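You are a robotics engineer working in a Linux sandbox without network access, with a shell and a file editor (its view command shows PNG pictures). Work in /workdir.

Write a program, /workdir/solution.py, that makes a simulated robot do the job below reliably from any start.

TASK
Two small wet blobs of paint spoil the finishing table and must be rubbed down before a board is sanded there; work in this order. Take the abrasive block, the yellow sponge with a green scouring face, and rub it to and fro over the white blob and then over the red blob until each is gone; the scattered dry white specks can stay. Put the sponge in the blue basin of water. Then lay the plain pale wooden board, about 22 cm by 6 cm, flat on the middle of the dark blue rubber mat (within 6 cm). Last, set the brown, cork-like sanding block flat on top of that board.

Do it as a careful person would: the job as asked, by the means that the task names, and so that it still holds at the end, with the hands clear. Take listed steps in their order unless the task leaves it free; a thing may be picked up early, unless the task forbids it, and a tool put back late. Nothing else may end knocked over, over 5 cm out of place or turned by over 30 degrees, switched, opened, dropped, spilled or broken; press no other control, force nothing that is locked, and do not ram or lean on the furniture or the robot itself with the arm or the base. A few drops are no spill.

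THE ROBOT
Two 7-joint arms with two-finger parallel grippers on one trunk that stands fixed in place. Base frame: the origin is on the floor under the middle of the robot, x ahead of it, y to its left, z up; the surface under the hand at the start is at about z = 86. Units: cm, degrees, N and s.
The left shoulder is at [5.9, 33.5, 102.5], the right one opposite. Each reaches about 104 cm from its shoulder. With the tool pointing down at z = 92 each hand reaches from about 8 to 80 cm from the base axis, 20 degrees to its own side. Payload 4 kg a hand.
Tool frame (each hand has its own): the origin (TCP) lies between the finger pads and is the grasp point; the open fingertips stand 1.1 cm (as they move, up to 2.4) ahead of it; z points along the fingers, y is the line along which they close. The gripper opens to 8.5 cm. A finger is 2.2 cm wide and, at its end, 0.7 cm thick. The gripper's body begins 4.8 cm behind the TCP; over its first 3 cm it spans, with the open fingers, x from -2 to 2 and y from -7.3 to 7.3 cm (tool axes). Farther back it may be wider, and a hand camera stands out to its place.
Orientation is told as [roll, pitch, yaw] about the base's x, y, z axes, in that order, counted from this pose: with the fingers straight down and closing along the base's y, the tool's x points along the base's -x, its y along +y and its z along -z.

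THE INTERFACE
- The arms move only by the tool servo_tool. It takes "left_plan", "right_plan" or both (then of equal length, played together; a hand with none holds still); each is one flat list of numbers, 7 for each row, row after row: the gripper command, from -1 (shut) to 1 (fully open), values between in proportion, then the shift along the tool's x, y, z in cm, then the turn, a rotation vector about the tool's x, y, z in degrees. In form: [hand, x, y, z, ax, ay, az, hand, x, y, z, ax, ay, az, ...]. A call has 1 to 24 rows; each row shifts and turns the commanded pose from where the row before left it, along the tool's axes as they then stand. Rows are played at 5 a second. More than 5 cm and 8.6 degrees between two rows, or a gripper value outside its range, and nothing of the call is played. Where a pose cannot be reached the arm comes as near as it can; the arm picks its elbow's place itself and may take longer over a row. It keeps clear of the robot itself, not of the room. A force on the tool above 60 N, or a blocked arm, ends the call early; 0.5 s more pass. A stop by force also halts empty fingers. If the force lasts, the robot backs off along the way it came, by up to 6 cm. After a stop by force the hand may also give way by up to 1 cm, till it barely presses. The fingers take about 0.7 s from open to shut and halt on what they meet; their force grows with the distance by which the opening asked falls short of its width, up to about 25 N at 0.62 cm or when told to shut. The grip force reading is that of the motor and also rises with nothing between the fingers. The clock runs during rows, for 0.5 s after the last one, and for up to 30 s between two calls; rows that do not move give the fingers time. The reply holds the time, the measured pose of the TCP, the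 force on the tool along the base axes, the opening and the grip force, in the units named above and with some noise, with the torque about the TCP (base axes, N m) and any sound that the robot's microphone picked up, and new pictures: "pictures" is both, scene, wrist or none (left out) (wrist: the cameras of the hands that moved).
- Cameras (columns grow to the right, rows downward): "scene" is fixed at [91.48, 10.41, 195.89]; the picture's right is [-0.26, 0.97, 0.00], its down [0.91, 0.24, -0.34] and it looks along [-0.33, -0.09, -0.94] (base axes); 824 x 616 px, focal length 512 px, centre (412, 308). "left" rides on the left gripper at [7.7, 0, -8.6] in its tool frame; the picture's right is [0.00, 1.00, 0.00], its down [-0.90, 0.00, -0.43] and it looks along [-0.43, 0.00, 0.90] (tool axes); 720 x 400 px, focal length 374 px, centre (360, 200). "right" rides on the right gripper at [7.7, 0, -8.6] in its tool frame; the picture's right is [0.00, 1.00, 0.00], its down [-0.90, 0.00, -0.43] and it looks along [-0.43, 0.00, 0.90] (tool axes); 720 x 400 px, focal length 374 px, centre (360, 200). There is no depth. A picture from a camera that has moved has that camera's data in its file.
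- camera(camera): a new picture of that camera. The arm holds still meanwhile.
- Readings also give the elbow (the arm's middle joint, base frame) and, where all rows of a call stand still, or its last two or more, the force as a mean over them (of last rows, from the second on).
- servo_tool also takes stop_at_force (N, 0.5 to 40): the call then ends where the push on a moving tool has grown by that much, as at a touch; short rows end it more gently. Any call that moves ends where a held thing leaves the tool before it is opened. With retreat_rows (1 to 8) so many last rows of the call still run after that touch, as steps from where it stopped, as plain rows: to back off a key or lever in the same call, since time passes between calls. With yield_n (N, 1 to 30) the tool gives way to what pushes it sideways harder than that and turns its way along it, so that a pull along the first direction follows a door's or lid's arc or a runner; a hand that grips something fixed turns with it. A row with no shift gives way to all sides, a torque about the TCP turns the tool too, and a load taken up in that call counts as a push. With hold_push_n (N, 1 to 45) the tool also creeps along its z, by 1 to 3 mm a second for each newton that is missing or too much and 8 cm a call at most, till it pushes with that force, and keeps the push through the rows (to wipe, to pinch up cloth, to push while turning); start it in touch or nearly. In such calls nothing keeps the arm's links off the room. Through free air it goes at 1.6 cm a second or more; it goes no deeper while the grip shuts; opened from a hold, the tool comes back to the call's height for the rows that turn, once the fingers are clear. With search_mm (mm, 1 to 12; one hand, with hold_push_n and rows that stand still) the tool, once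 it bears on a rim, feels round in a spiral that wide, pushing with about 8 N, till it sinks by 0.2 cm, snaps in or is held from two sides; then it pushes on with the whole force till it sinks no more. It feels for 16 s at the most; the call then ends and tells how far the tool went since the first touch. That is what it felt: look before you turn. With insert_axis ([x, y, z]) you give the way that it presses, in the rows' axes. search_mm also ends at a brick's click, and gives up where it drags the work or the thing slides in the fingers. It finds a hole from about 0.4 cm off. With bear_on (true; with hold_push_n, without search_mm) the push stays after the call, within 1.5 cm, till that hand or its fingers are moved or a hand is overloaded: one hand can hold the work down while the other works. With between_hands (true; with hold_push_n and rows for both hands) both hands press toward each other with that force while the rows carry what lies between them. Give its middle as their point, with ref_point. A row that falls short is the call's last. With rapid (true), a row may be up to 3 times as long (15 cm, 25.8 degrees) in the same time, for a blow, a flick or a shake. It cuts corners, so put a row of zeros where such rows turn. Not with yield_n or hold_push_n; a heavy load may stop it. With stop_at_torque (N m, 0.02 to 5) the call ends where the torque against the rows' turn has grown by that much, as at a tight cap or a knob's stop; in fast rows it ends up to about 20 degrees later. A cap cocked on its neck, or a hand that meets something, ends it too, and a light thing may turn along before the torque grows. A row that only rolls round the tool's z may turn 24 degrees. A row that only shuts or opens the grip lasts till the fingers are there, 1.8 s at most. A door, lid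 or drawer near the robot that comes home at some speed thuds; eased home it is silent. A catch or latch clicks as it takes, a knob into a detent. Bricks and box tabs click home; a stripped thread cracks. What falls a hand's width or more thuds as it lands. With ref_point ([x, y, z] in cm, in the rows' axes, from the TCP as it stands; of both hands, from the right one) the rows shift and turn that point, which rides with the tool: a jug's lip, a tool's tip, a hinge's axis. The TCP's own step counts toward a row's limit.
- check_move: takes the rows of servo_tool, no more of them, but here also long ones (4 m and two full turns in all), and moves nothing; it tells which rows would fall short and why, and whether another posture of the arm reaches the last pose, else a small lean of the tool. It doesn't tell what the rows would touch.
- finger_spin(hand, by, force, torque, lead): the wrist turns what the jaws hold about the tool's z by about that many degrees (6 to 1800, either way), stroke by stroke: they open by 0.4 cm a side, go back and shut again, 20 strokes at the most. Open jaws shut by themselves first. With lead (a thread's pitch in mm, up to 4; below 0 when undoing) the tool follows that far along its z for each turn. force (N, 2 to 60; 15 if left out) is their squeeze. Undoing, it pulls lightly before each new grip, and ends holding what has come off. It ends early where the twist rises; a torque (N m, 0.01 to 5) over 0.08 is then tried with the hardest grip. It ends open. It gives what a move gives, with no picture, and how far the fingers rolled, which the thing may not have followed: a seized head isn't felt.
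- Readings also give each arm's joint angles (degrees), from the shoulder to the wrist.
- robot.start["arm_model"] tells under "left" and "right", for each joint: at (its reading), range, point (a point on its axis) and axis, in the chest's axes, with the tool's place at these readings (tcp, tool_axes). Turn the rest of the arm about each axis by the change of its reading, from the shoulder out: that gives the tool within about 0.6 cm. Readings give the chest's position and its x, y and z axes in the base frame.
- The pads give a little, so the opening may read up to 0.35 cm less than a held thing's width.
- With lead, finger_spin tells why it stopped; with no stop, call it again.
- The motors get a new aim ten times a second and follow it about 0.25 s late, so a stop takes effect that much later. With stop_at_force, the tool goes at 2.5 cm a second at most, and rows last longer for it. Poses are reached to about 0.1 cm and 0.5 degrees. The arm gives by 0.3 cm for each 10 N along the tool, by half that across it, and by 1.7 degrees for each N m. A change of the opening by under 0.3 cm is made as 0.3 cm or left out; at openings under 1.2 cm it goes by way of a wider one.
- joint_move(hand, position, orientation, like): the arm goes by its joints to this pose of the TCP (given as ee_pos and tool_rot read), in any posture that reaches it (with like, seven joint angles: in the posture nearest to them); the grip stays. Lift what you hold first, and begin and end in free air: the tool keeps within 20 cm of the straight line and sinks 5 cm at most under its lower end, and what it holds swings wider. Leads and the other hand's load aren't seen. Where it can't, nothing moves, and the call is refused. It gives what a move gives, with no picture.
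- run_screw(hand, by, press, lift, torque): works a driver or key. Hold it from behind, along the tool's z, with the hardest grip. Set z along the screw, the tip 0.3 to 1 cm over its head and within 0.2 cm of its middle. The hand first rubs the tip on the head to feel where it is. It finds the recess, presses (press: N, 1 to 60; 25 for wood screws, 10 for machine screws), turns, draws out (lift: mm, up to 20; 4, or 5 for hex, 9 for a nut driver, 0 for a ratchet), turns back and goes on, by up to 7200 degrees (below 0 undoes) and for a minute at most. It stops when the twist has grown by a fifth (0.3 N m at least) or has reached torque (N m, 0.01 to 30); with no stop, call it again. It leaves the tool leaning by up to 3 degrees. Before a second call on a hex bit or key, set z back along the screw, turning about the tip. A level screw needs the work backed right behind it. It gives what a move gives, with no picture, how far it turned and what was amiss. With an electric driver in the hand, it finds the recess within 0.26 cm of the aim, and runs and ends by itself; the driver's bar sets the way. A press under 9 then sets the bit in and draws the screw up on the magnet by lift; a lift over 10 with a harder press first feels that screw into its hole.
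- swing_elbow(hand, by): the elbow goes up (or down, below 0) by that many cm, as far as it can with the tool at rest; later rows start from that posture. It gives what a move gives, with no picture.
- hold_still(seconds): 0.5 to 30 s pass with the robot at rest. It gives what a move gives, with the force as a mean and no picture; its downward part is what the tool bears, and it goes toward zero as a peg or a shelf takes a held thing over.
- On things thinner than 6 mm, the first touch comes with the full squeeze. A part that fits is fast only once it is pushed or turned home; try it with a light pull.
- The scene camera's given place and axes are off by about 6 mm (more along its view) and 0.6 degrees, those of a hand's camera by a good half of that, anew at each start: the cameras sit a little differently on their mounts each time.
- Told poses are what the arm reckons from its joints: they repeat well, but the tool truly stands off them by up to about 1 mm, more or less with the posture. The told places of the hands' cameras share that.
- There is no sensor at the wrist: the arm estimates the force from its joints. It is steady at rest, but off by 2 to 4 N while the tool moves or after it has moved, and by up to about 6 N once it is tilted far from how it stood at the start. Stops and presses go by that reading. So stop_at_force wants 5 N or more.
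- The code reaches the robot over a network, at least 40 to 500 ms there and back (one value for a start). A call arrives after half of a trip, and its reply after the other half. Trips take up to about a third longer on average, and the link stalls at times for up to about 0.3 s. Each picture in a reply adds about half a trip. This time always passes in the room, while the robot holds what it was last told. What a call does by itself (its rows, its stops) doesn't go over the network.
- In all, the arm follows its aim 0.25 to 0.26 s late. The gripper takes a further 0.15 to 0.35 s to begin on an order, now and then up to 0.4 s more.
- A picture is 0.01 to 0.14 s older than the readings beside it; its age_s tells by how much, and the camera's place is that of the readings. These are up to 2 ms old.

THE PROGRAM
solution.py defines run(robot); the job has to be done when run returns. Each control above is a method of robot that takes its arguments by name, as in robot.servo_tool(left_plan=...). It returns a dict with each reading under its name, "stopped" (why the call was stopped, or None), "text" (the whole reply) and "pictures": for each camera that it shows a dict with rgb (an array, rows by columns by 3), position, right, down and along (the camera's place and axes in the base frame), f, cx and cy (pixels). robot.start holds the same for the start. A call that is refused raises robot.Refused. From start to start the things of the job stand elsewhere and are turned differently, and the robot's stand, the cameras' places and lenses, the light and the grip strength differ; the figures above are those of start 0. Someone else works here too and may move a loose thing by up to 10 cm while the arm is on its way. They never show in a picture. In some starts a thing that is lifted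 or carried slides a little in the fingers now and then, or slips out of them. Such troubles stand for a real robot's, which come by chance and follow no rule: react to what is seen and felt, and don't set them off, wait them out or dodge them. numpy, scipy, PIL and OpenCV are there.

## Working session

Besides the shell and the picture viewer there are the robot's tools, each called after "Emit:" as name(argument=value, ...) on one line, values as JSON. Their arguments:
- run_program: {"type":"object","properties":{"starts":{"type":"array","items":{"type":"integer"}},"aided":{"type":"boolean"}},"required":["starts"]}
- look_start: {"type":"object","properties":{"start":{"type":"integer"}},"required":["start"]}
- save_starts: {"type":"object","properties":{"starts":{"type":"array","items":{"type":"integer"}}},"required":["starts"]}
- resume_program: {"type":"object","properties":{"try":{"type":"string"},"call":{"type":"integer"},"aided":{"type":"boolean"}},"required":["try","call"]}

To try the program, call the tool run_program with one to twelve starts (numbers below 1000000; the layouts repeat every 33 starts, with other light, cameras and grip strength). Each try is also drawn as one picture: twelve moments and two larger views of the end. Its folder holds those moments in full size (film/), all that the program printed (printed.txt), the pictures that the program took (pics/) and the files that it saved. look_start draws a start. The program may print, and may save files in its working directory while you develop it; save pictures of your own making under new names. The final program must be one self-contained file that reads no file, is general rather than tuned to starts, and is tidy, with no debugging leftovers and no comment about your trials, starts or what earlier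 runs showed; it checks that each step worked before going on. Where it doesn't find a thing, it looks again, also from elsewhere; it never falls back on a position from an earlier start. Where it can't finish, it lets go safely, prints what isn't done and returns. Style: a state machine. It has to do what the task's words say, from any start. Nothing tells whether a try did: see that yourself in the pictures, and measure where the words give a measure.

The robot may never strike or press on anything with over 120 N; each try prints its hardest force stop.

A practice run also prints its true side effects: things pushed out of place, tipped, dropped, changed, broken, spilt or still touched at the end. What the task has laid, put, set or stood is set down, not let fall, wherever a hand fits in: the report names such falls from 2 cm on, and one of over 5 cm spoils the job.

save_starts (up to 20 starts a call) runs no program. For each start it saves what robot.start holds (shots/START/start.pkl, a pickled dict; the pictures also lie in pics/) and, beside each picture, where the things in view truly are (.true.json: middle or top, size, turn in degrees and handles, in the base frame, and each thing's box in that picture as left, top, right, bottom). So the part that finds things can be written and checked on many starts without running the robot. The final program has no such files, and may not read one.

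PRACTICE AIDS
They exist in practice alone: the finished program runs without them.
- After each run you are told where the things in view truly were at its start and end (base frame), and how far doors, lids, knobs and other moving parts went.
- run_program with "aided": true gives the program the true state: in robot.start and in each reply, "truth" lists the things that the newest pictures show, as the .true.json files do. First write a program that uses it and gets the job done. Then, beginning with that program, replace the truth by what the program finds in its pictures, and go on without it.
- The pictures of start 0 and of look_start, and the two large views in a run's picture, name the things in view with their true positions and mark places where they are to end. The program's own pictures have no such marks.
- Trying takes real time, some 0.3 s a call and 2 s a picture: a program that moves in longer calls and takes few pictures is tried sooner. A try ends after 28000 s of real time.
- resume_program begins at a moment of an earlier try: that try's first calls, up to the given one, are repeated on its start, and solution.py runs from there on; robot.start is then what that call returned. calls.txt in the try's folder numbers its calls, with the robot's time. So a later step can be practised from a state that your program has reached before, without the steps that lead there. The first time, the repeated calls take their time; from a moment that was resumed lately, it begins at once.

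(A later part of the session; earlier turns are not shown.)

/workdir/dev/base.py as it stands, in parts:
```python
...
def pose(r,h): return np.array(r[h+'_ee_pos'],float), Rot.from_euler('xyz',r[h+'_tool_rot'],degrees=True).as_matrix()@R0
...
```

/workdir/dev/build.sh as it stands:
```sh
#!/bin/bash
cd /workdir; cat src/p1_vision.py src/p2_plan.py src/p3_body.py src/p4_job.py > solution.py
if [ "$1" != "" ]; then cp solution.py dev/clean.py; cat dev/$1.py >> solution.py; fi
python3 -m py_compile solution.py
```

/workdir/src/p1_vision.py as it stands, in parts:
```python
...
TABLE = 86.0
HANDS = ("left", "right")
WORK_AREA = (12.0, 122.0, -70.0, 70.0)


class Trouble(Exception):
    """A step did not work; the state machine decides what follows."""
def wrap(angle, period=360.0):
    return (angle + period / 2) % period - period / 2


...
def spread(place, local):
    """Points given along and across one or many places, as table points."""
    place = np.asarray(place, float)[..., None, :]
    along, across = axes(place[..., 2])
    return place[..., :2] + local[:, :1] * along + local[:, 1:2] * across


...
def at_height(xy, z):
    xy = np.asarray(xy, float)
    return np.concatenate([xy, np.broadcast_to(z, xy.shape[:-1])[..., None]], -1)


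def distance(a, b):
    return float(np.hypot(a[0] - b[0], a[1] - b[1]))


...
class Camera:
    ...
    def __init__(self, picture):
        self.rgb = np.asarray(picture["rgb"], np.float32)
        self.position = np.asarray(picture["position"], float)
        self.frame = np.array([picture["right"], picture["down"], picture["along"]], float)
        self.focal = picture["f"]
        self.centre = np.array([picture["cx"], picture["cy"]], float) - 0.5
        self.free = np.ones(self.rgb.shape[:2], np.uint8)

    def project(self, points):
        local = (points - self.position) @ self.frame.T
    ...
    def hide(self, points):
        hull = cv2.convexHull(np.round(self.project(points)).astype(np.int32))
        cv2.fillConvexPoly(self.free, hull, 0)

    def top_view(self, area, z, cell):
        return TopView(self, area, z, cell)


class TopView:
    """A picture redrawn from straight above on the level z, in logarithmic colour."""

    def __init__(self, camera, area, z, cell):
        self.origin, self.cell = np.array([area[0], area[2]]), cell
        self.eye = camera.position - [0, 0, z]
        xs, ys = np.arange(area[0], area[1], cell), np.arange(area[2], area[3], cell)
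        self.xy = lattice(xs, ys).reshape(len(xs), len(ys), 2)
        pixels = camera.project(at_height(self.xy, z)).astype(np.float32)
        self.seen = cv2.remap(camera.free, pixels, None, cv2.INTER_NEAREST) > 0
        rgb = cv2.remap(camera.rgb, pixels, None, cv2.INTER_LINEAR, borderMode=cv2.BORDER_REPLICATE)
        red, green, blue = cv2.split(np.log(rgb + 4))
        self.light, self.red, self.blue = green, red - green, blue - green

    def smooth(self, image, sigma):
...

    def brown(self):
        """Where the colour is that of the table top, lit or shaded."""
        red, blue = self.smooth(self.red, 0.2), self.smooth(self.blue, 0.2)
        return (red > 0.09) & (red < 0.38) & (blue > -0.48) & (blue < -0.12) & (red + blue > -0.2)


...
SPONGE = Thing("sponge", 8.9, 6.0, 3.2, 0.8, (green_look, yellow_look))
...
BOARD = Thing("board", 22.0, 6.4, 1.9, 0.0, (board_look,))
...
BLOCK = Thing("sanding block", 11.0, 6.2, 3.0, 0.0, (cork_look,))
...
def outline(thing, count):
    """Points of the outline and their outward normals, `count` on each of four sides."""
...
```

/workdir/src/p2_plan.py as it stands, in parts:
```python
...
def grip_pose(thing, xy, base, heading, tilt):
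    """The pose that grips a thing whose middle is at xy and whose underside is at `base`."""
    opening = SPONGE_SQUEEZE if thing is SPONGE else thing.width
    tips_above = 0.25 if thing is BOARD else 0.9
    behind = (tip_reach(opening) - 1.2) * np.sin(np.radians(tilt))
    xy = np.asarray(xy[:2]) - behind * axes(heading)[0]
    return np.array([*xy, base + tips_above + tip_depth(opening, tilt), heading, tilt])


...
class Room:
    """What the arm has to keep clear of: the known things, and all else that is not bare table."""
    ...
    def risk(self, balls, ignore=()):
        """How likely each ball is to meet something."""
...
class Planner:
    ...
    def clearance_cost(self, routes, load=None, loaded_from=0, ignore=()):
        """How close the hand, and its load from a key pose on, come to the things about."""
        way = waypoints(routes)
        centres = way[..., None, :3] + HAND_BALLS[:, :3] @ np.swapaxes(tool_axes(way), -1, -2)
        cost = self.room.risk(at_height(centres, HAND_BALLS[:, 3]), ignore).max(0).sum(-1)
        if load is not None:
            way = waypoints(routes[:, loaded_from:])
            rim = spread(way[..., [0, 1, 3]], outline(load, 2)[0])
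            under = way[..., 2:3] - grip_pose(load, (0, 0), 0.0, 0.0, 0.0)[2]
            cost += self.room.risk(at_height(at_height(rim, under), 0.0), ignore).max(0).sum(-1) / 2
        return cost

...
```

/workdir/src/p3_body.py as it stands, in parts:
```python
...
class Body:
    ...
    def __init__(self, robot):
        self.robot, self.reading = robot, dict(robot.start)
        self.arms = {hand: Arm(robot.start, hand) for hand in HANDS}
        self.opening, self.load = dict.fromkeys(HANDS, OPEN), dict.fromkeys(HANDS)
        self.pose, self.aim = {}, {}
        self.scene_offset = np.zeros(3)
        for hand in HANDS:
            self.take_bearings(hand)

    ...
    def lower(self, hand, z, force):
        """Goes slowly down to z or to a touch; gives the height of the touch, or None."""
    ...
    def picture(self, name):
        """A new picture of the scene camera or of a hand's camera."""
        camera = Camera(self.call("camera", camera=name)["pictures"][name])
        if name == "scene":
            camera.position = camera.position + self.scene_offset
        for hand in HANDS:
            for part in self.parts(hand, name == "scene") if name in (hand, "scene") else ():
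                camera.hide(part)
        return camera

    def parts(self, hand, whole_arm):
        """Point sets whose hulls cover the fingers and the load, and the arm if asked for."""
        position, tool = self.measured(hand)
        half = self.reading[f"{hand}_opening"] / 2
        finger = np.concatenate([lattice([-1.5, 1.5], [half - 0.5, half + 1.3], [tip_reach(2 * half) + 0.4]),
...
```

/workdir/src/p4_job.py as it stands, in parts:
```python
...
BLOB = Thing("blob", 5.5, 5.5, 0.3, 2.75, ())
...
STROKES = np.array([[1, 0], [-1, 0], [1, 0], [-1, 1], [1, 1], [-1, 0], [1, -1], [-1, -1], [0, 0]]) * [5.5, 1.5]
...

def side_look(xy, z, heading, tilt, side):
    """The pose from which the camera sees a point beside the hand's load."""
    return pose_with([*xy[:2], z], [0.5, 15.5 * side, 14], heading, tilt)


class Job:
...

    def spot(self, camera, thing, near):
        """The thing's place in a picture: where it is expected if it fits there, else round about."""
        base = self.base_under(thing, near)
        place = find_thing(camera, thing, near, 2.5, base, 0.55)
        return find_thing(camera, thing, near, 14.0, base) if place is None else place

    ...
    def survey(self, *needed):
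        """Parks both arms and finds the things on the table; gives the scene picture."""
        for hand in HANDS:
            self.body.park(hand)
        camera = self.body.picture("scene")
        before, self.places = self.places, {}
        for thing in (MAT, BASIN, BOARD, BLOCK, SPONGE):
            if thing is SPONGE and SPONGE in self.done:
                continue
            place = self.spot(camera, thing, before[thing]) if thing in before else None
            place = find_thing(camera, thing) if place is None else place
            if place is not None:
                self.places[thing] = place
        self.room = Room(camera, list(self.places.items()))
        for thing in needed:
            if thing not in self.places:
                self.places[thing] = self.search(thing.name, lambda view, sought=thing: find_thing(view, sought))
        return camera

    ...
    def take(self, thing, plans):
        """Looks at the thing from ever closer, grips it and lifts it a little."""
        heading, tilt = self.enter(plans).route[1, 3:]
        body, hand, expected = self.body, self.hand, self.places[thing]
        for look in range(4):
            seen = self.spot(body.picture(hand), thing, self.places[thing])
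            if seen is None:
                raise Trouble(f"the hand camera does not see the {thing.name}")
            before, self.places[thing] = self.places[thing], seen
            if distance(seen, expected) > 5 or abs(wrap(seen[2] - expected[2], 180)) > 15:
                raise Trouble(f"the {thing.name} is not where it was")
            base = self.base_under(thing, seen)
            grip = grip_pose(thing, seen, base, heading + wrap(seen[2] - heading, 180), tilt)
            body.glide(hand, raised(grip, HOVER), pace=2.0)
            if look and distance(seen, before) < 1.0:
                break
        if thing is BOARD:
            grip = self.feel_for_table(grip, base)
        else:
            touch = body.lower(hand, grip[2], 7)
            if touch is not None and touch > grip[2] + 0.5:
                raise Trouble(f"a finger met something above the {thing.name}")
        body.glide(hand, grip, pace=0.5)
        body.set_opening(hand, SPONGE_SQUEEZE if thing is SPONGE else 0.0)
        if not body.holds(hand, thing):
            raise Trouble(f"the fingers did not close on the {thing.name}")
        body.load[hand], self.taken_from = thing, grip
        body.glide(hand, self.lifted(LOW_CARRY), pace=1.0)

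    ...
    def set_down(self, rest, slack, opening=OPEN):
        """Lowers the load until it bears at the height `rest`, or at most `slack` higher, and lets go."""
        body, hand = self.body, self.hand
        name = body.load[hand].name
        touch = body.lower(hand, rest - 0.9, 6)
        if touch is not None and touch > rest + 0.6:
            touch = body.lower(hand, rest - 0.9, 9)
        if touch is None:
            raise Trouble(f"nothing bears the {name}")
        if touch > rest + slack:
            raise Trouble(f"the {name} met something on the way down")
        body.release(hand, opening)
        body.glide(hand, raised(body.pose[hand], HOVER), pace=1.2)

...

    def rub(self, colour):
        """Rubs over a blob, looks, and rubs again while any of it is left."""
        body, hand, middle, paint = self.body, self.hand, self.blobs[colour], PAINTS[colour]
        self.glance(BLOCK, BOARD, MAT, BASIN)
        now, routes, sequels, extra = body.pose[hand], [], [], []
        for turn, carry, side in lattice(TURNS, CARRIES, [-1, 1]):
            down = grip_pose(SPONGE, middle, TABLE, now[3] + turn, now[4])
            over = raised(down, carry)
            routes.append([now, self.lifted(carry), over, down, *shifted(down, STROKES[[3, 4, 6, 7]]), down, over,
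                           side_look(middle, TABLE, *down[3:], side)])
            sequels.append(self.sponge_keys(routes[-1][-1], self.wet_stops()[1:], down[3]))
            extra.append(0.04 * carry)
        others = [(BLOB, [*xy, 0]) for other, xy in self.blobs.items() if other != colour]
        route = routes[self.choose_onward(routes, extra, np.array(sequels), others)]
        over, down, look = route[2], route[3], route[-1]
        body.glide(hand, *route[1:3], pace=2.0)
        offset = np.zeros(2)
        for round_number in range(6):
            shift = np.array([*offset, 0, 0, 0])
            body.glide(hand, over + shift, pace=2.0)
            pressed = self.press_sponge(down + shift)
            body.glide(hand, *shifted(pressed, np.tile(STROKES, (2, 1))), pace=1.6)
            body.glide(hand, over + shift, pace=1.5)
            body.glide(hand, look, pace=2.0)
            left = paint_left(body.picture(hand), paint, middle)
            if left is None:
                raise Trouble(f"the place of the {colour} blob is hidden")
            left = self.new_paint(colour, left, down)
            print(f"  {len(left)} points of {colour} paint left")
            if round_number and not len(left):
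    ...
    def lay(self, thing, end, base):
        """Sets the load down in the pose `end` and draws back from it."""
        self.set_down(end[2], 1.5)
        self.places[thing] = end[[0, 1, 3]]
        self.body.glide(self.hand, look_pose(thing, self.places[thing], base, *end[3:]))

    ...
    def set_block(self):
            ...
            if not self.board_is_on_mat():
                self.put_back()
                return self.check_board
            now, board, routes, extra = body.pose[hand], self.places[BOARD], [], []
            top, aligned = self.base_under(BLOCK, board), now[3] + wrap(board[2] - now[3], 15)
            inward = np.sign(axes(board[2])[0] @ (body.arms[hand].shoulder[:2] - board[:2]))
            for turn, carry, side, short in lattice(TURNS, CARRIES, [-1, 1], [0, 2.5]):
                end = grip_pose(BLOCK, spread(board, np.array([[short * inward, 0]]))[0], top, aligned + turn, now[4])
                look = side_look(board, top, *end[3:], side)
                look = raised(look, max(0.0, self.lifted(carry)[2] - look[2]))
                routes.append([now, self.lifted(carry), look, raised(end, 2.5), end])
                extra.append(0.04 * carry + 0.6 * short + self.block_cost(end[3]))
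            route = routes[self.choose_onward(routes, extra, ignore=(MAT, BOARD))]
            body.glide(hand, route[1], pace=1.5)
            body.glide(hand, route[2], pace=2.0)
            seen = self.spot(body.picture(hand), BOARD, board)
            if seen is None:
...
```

```bash
cd /workdir && cat > dev/ed.py <<'E'
class Ed:
    def __init__(s,p): s.p='/workdir/src/'+p; s.s=open(s.p).read()
    def rep(s,a,b,n=1):
        assert s.s.count(a)==n,(a,s.s.count(a))
        s.s=s.s.replace(a,b)
    def between(s,a,b,new):
        i=s.s.index(a); j=s.s.index(b,i) if b else len(s.s)
        s.s=s.s[:i]+new+s.s[j:]
    def __enter__(s): return s
    def __exit__(s,t,*a):
        if t is None: open(s.p,'w').write(s.s)
E
python3 - <<'E'
import sys; sys.path.insert(0,'/workdir/dev')
from ed import Ed
with Ed('p1_vision.py') as e:
    e.rep('WORK_AREA = (12.0, 122.0, -70.0, 70.0)\n','WORK_AREA = (12.0, 122.0, -70.0, 70.0)\nTABLE_COLOUR = np.array([4.93, 0.25, -0.31])\n')
    e.rep('''        self.free = np.ones(self.rgb.shape[:2], np.uint8)
''','''        self.free = np.ones(self.rgb.shape[:2], np.uint8)
        self.tone = np.zeros(3, np.float32)
''')
    e.rep('''        return TopView(self, area, z, cell)
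''','''        return TopView(self, area, z, cell)

    def balance(self, reference=None):
        """Evens out brightness and colour cast by the bare table, as a reference view shows it if given."""
        view = self.top_view((22, 105, -50, 50), TABLE, 0.5)
        bare, wanted = view.seen & view.brown(0.1), TABLE_COLOUR
        if reference is not None:
            bare &= reference.seen & reference.brown()
            wanted = reference.colours()[bare]
        if bare.sum() > 300:
            change = np.median(wanted - view.colours()[bare], axis=0)
            self.tone = self.tone + change.astype(np.float32)
        return self.top_view((22, 105, -50, 50), TABLE, 0.5)
''')
    e.rep('''        self.light, self.red, self.blue = green, red - green, blue - green
''','''        self.light, self.red, self.blue = np.array([green, red - green, blue - green]) + camera.tone[:, None, None]

    def colours(self):
        return np.stack([self.light, self.red, self.blue], -1)
''')
    e.rep('''    def brown(self):''','''    def brown(self, slack=0.0):''')
    e.rep('''        return (red > 0.09) & (red < 0.38) & (blue > -0.48) & (blue < -0.12) & (red + blue > -0.2)''',
          '''        return (abs(red - 0.235) < 0.145 + slack) & (abs(blue + 0.3) < 0.18 + slack) & (red + blue > -0.2)''')
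with Ed('p3_body.py') as e:
    e.rep('''        self.scene_offset = np.zeros(3)
''','''        self.scene_offset, self.tones, self.table_view = np.zeros(3), {}, None
''')
    e.rep('''                camera.hide(part)
        return camera''','''                camera.hide(part)
        camera.tone = self.tones.get(name, camera.tone)
        view = camera.balance(self.table_view)
        self.tones[name] = camera.tone
        if self.table_view is None:
            self.table_view = view
        return camera''')
with Ed('p2_plan.py') as e:
    e.rep("tips_above = 0.25 if thing is BOARD else 0.9","tips_above = {BOARD: 0.25, BLOCK: 0.5, SPONGE: 0.9}[thing]")
    e.rep("0.0), ignore).max(0).sum(-1) / 2","0.7), ignore).max(0).sum(-1)")
    e.rep("at_height(rim, under)","at_height(rim, under + 0.7)")
with Ed('p4_job.py') as e:
    e.rep('''def side_look(xy, z, heading, tilt, side):''','''def side_look(xy, z, heading, tilt, side, away=14.0):''')
    e.rep("[0.5, 15.5 * side, 14]","[7.2 - 0.48 * away, (8.5 + 0.5 * away) * side, away]")
    e.rep("look = side_look(board, top, *end[3:], side)","look = side_look(board, top, *end[3:], side, 17.5)")
    e.rep("self.room = Room(camera, list(self.places.items()))","self.room = Room(camera, [*self.places.items(), *self.blob_places()])")
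    e.rep('''    def spot(self, camera''','''    def blob_places(self, but=None):
        return [(BLOB, [*xy, 0.0]) for colour, xy in self.blobs.items() if colour != but]

    def spot(self, camera''')
    e.rep('''        others = [(BLOB, [*xy, 0]) for other, xy in self.blobs.items() if other != colour]
''','')
    e.rep("np.array(sequels), others)","np.array(sequels), self.blob_places(but=colour))")
    e.rep("np.tile(STROKES, (2, 1))","np.tile(self.free_strokes(pressed), (2, 1))")
    e.rep('''    def rub(self, colour):''','''    def free_strokes(self, pose):
        """The strokes about a pose, each shortened until the sponge keeps clear of what lies about."""
        ends = STROKES[:, None] * np.linspace(1, 0.4, 7)[:, None]
        places = at_height(spread(pose[[0, 1, 3]], ends.reshape(-1, 2)), pose[3])
        rim = at_height(at_height(spread(places, outline(SPONGE, 4)[0]), TABLE + 0.7), 0.7)
        clear = self.room.risk(rim, (SPONGE,)).max(-1).reshape(ends.shape[:2]) < 0.16
        clear[:, -1] = True
        return ends[np.arange(len(ends)), clear.argmax(1)]

    def rub(self, colour):''')
    e.rep("touch = body.lower(hand, rest - 0.9, 9)","touch = body.lower(hand, rest - 0.9, 12)")
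    e.rep("self.set_down(end[2], 1.5)","self.set_down(end[2], 2.4)")
    e.rep('''            before, self.places[thing] = self.places[thing], seen
            if distance(seen, expected) > 5 or abs(wrap(seen[2] - expected[2], 180)) > 15:
                raise Trouble(f"the {thing.name} is not where it was")
''','''            if distance(seen, expected) > 5 or abs(wrap(seen[2] - expected[2], 180)) > 15:
                raise Trouble(f"the {thing.name} is not where it was")
            before, self.places[thing] = self.places[thing], seen
''')
E
dev/build.sh dbg; sed -n 1,60p dev/v1.py
```

```text
import pickle,json,time,sys
exec(open('src/p1_vision.py').read())
np.set_printoptions(precision=2,suppress=True,linewidth=200)
N={'grout sponge':SPONGE,'water basin':BASIN,'maple offcut':BOARD,'sanding mat':MAT,'sanding block':BLOCK}
def truth(t):
    if 'corners' in t:
        c=np.array(t['corners']); e=[c[1]-c[0],c[2]-c[1]]; e.sort(key=lambda v:-np.hypot(*v[:2]))
        return np.array([*t['centre'][:2],np.degrees(np.arctan2(e[0][1],e[0][0]))])
    return np.array([*t['centre'][:2],t['yaw']])
if __name__=='__main__':
  for i in range(int(sys.argv[1]),int(sys.argv[2])):
    s=pickle.load(open(f'shots/{i}/start.pkl','rb'))
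    T={t['name']:t for t in json.load(open(f'shots/{i}/pics/000_scene.true.json'))['things']}
    cam=Camera(s['pictures']['scene']); out=f'{i:2d}'; t0=time.time()
    for n,th in N.items():
        v=cam.top_view(WORK_AREA,TABLE+th.height,0.25 if th.width<10 else 0.4)
        p,q=OutlineFit(v,th,th.looks[0]).best(); tr=truth(T[n])
        out+=f' | {th.name[-5:]} q{q:.2f} '+('none' if p is None else f'{distance(p,tr):4.1f} {wrap(p[2]-tr[2],180)*(th is not BASIN):3.0f}')
    print(out,'%.1fs'%(time.time()-t0))
```

```bash
cd /workdir && sed -i 's/\[7.2 - 0.48 \* away/[5.6 - 0.48 * away/' src/p4_job.py && dev/build.sh dbg && sed -i "s/cam=Camera(s\['pictures'\]\['scene'\]); out/cam=Camera(s['pictures']['scene']); cam.balance(); out/; s/    print(out,/    print(out,[find_blob(cam,p) is not None for p in PAINTS.values()],/" dev/v1.py && (python3 dev/v1.py 0 20 > /tmp/a.txt & python3 dev/v1.py 20 40 > /tmp/b.txt; wait; cat /tmp/a.txt /tmp/b.txt)
```

```text
 0 | ponge q0.85  1.1   0 | basin q0.84  1.0   0 | board q1.00  1.1   1 | mat q0.87  0.9   0 | block q0.69  1.4  -1 [True, True] 2.3s
 1 | ponge q0.80  1.5   1 | basin q0.85  1.3  -0 | board q0.99  1.6   1 | mat q0.86  1.4   1 | block q0.80  2.0   0 [True, True] 2.5s
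 2 | ponge q0.87  1.3   1 | basin q0.87  0.9   0 | board q0.99  1.2   1 | mat q0.84  0.7   1 | block q0.75  1.6   1 [True, True] 3.0s
 3 | ponge q0.81  2.2  -0 | basin q0.87  2.1  -0 | board q1.00  2.2  -0 | mat q0.77  1.8   0 | block q0.83  2.3   1 [True, True] 2.9s
 4 | ponge q0.87  0.9  -1 | basin q0.84  0.4  -0 | board q0.99  1.2  -0 | mat q0.86  1.0  -0 | block q0.79  1.6   0 [True, True] 2.1s
 5 | ponge q0.83  2.1  -0 | basin q0.86  1.8   0 | board q1.00  1.4  -0 | mat q0.78  1.4   1 | block q0.79  2.0   2 [True, True] 2.7s
 6 | ponge q0.87  0.9  -1 | basin q0.87  0.9  -0 | board q0.99  1.2   0 | mat q0.80  1.2  -0 | block q0.79  1.2   0 [True, True] 2.3s
 7 | ponge q0.87  1.5   0 | basin q0.85  1.2   0 | board q1.00  1.4  -1 | mat q0.85  1.5   0 | block q0.82  1.4   0 [True, True] 3.2s
 8 | ponge q0.47  2.5  -1 | basin q0.85  1.9  -0 | board q1.00  1.9  -1 | mat q0.82  2.1  -0 | block q0.77  2.4  -1 [True, True] 2.6s
 9 | ponge q0.88  1.2  -1 | basin q0.87  1.0   0 | board q1.00  0.6  -0 | mat q0.84  0.3  -1 | block q0.66  0.5  -1 [True, True] 1.7s
10 | ponge q0.85  0.4  -0 | basin q0.86  0.2  -0 | board q0.98  0.3   0 | mat q0.85  0.3   0 | block q0.82  0.5  -2 [True, True] 2.4s
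11 | ponge q0.87  1.2  -2 | basin q0.81  1.0  -0 | board q0.99  0.8  -0 | mat q0.86  1.0   0 | block q0.69  1.2  -1 [True, True] 2.1s
12 | ponge q0.88  0.9  -1 | basin q0.85  0.5   0 | board q1.00  0.9  -0 | mat q0.80  0.7  -0 | block q0.85  1.0  -2 [True, True] 2.1s
13 | ponge q0.86  0.4  -1 | basin q0.81  0.4  -0 | board q1.00  0.4  -0 | mat q0.86  0.4  -0 | block q0.71  0.4  -1 [True, True] 2.0s
14 | ponge q0.87  1.1  -0 | basin q0.78  1.0   0 | board q1.00  1.5  -1 | mat q0.88  1.6   0 | block q0.55  1.2  -3 [True, True] 2.4s
15 | ponge q0.86  1.7  -0 | basin q0.80  1.9   0 | board q1.00  1.9   1 | mat q0.86  1.8  -0 | block q0.72  1.8   0 [True, True] 2.6s
16 | ponge q0.88  1.9  -1 | basin q0.86  1.9   0 | board q0.99  1.3  -0 | mat q0.84  1.6  -0 | block q0.80  1.2  -1 [True, True] 2.3s
17 | ponge q0.85  1.0  -0 | basin q0.79  1.0  -0 | board q1.00  1.2  -0 | mat q0.80  0.9   1 | block q0.71  0.9   1 [True, True] 2.9s
18 | ponge q0.35 63.0  13 | basin q0.83  1.5  -0 | board q1.00  1.9   0 | mat q0.83  1.9  -0 | block q0.70  1.7  -0 [True, True] 2.4s
19 | ponge q0.87  1.5  -0 | basin q0.85  1.3  -0 | board q1.00  1.2  -1 | mat q0.87  0.8  -0 | block q0.87  1.9  -0 [True, True] 2.2s
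20 | ponge q0.87  0.9   0 | basin q0.84  0.9   0 | board q1.00  0.9   1 | mat q0.79  0.8   0 | block q0.79  0.8  -0 [True, True] 2.9s
21 | ponge q0.85  2.9   0 | basin q0.87  2.4   0 | board q0.96  3.0   1 | mat q0.86  2.7   0 | block q0.83  3.1  -0 [True, True] 3.1s
22 | ponge q0.85  1.5  -0 | basin q0.86  1.2   0 | board q1.00  1.6   0 | mat q0.87  1.3   0 | block q0.74  1.8  -1 [True, True] 2.4s
23 | ponge q0.81  0.6  -0 | basin q0.87  0.3  -0 | board q1.00  0.6   0 | mat q0.78  0.6  -0 | block q0.78  0.9  -1 [True, True] 3.1s
24 | ponge q0.55  1.5  -0 | basin q0.82  1.4  -0 | board q1.00  0.9   1 | mat q0.84  0.7   1 | block q0.56  1.7  -0 [True, True] 1.9s
25 | ponge q0.78  1.1   1 | basin q0.85  0.8   0 | board q0.99  1.0  -0 | mat q0.82  0.7   1 | block q0.71  1.4  -0 [True, True] 2.5s
26 | ponge q0.87  0.9   1 | basin q0.87  0.3   0 | board q0.99  0.9   0 | mat q0.81  0.9   0 | block q0.82  0.9   0 [True, True] 2.5s
27 | ponge q0.84  1.4  -1 | basin q0.84  1.8  -0 | board q0.98  1.1  -1 | mat q0.81  1.3  -0 | block q0.85  1.7   0 [True, True] 2.6s
28 | ponge q0.87  2.8   0 | basin q0.79  2.8   0 | board q1.00  2.4   1 | mat q0.56  1.9   0 | block q0.87  2.7   0 [True, True] 2.6s
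29 | ponge q0.86  0.6  -1 | basin q0.81  0.3   0 | board q1.00  0.7  -0 | mat q0.86  0.5  -1 | block q0.72  0.9  -0 [True, True] 2.0s
30 | ponge q0.87  0.6  -1 | basin q0.85  0.9   0 | board q0.67  0.6  -1 | mat q0.87  1.1   0 | block q0.64  0.3   1 [True, True] 2.5s
31 | ponge q0.87  0.4  -1 | basin q0.85  0.8   0 | board q1.00  0.9  -1 | mat q0.83  1.0  -0 | block q0.73  0.8  -1 [True, True] 2.4s
32 | ponge q0.86  1.9  -0 | basin q0.77  1.9   0 | board q1.00  2.2  -0 | mat q0.85  2.2   0 | block q0.62  6.7  79 [True, True] 3.1s
33 | ponge q0.87  1.0   1 | basin q0.88  0.9   0 | board q1.00  0.6   1 | mat q0.83  0.3   0 | block q0.82  1.2  -0 [True, True] 2.6s
34 | ponge q0.73  1.1  -1 | basin q0.82  0.9  -0 | board q0.99  1.2   0 | mat q0.85  1.2   0 | block q0.81  1.5  -1 [True, True] 2.6s
35 | ponge q0.87  1.5   0 | basin q0.87  1.4   0 | board q0.94  1.6   1 | mat q0.82  1.6   0 | block q0.84  1.3   2 [True, True] 2.5s
36 | ponge q0.83  1.0  -0 | basin q0.86  0.9  -0 | board q1.00  0.9  -0 | mat q0.78  0.7  -0 | block q0.76  1.2   1 [True, True] 2.5s
37 | ponge q0.87  1.5   1 | basin q0.83  1.1  -0 | board q1.00  1.7   1 | mat q0.80  1.8   2 | block q0.68  1.6   2 [True, True] 2.6s
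38 | ponge q0.56  1.9  -3 | basin q0.82  2.1   0 | board q1.00  1.9  -0 | mat q0.81  2.1  -0 | block q0.70  1.7  -1 [True, True] 3.0s
39 | ponge q0.87  1.1  -1 | basin q0.87  0.8   0 | board q0.99  0.7  -0 | mat q0.84  0.6  -0 | block q0.81  1.0  -1 [True, True] 2.1s
```

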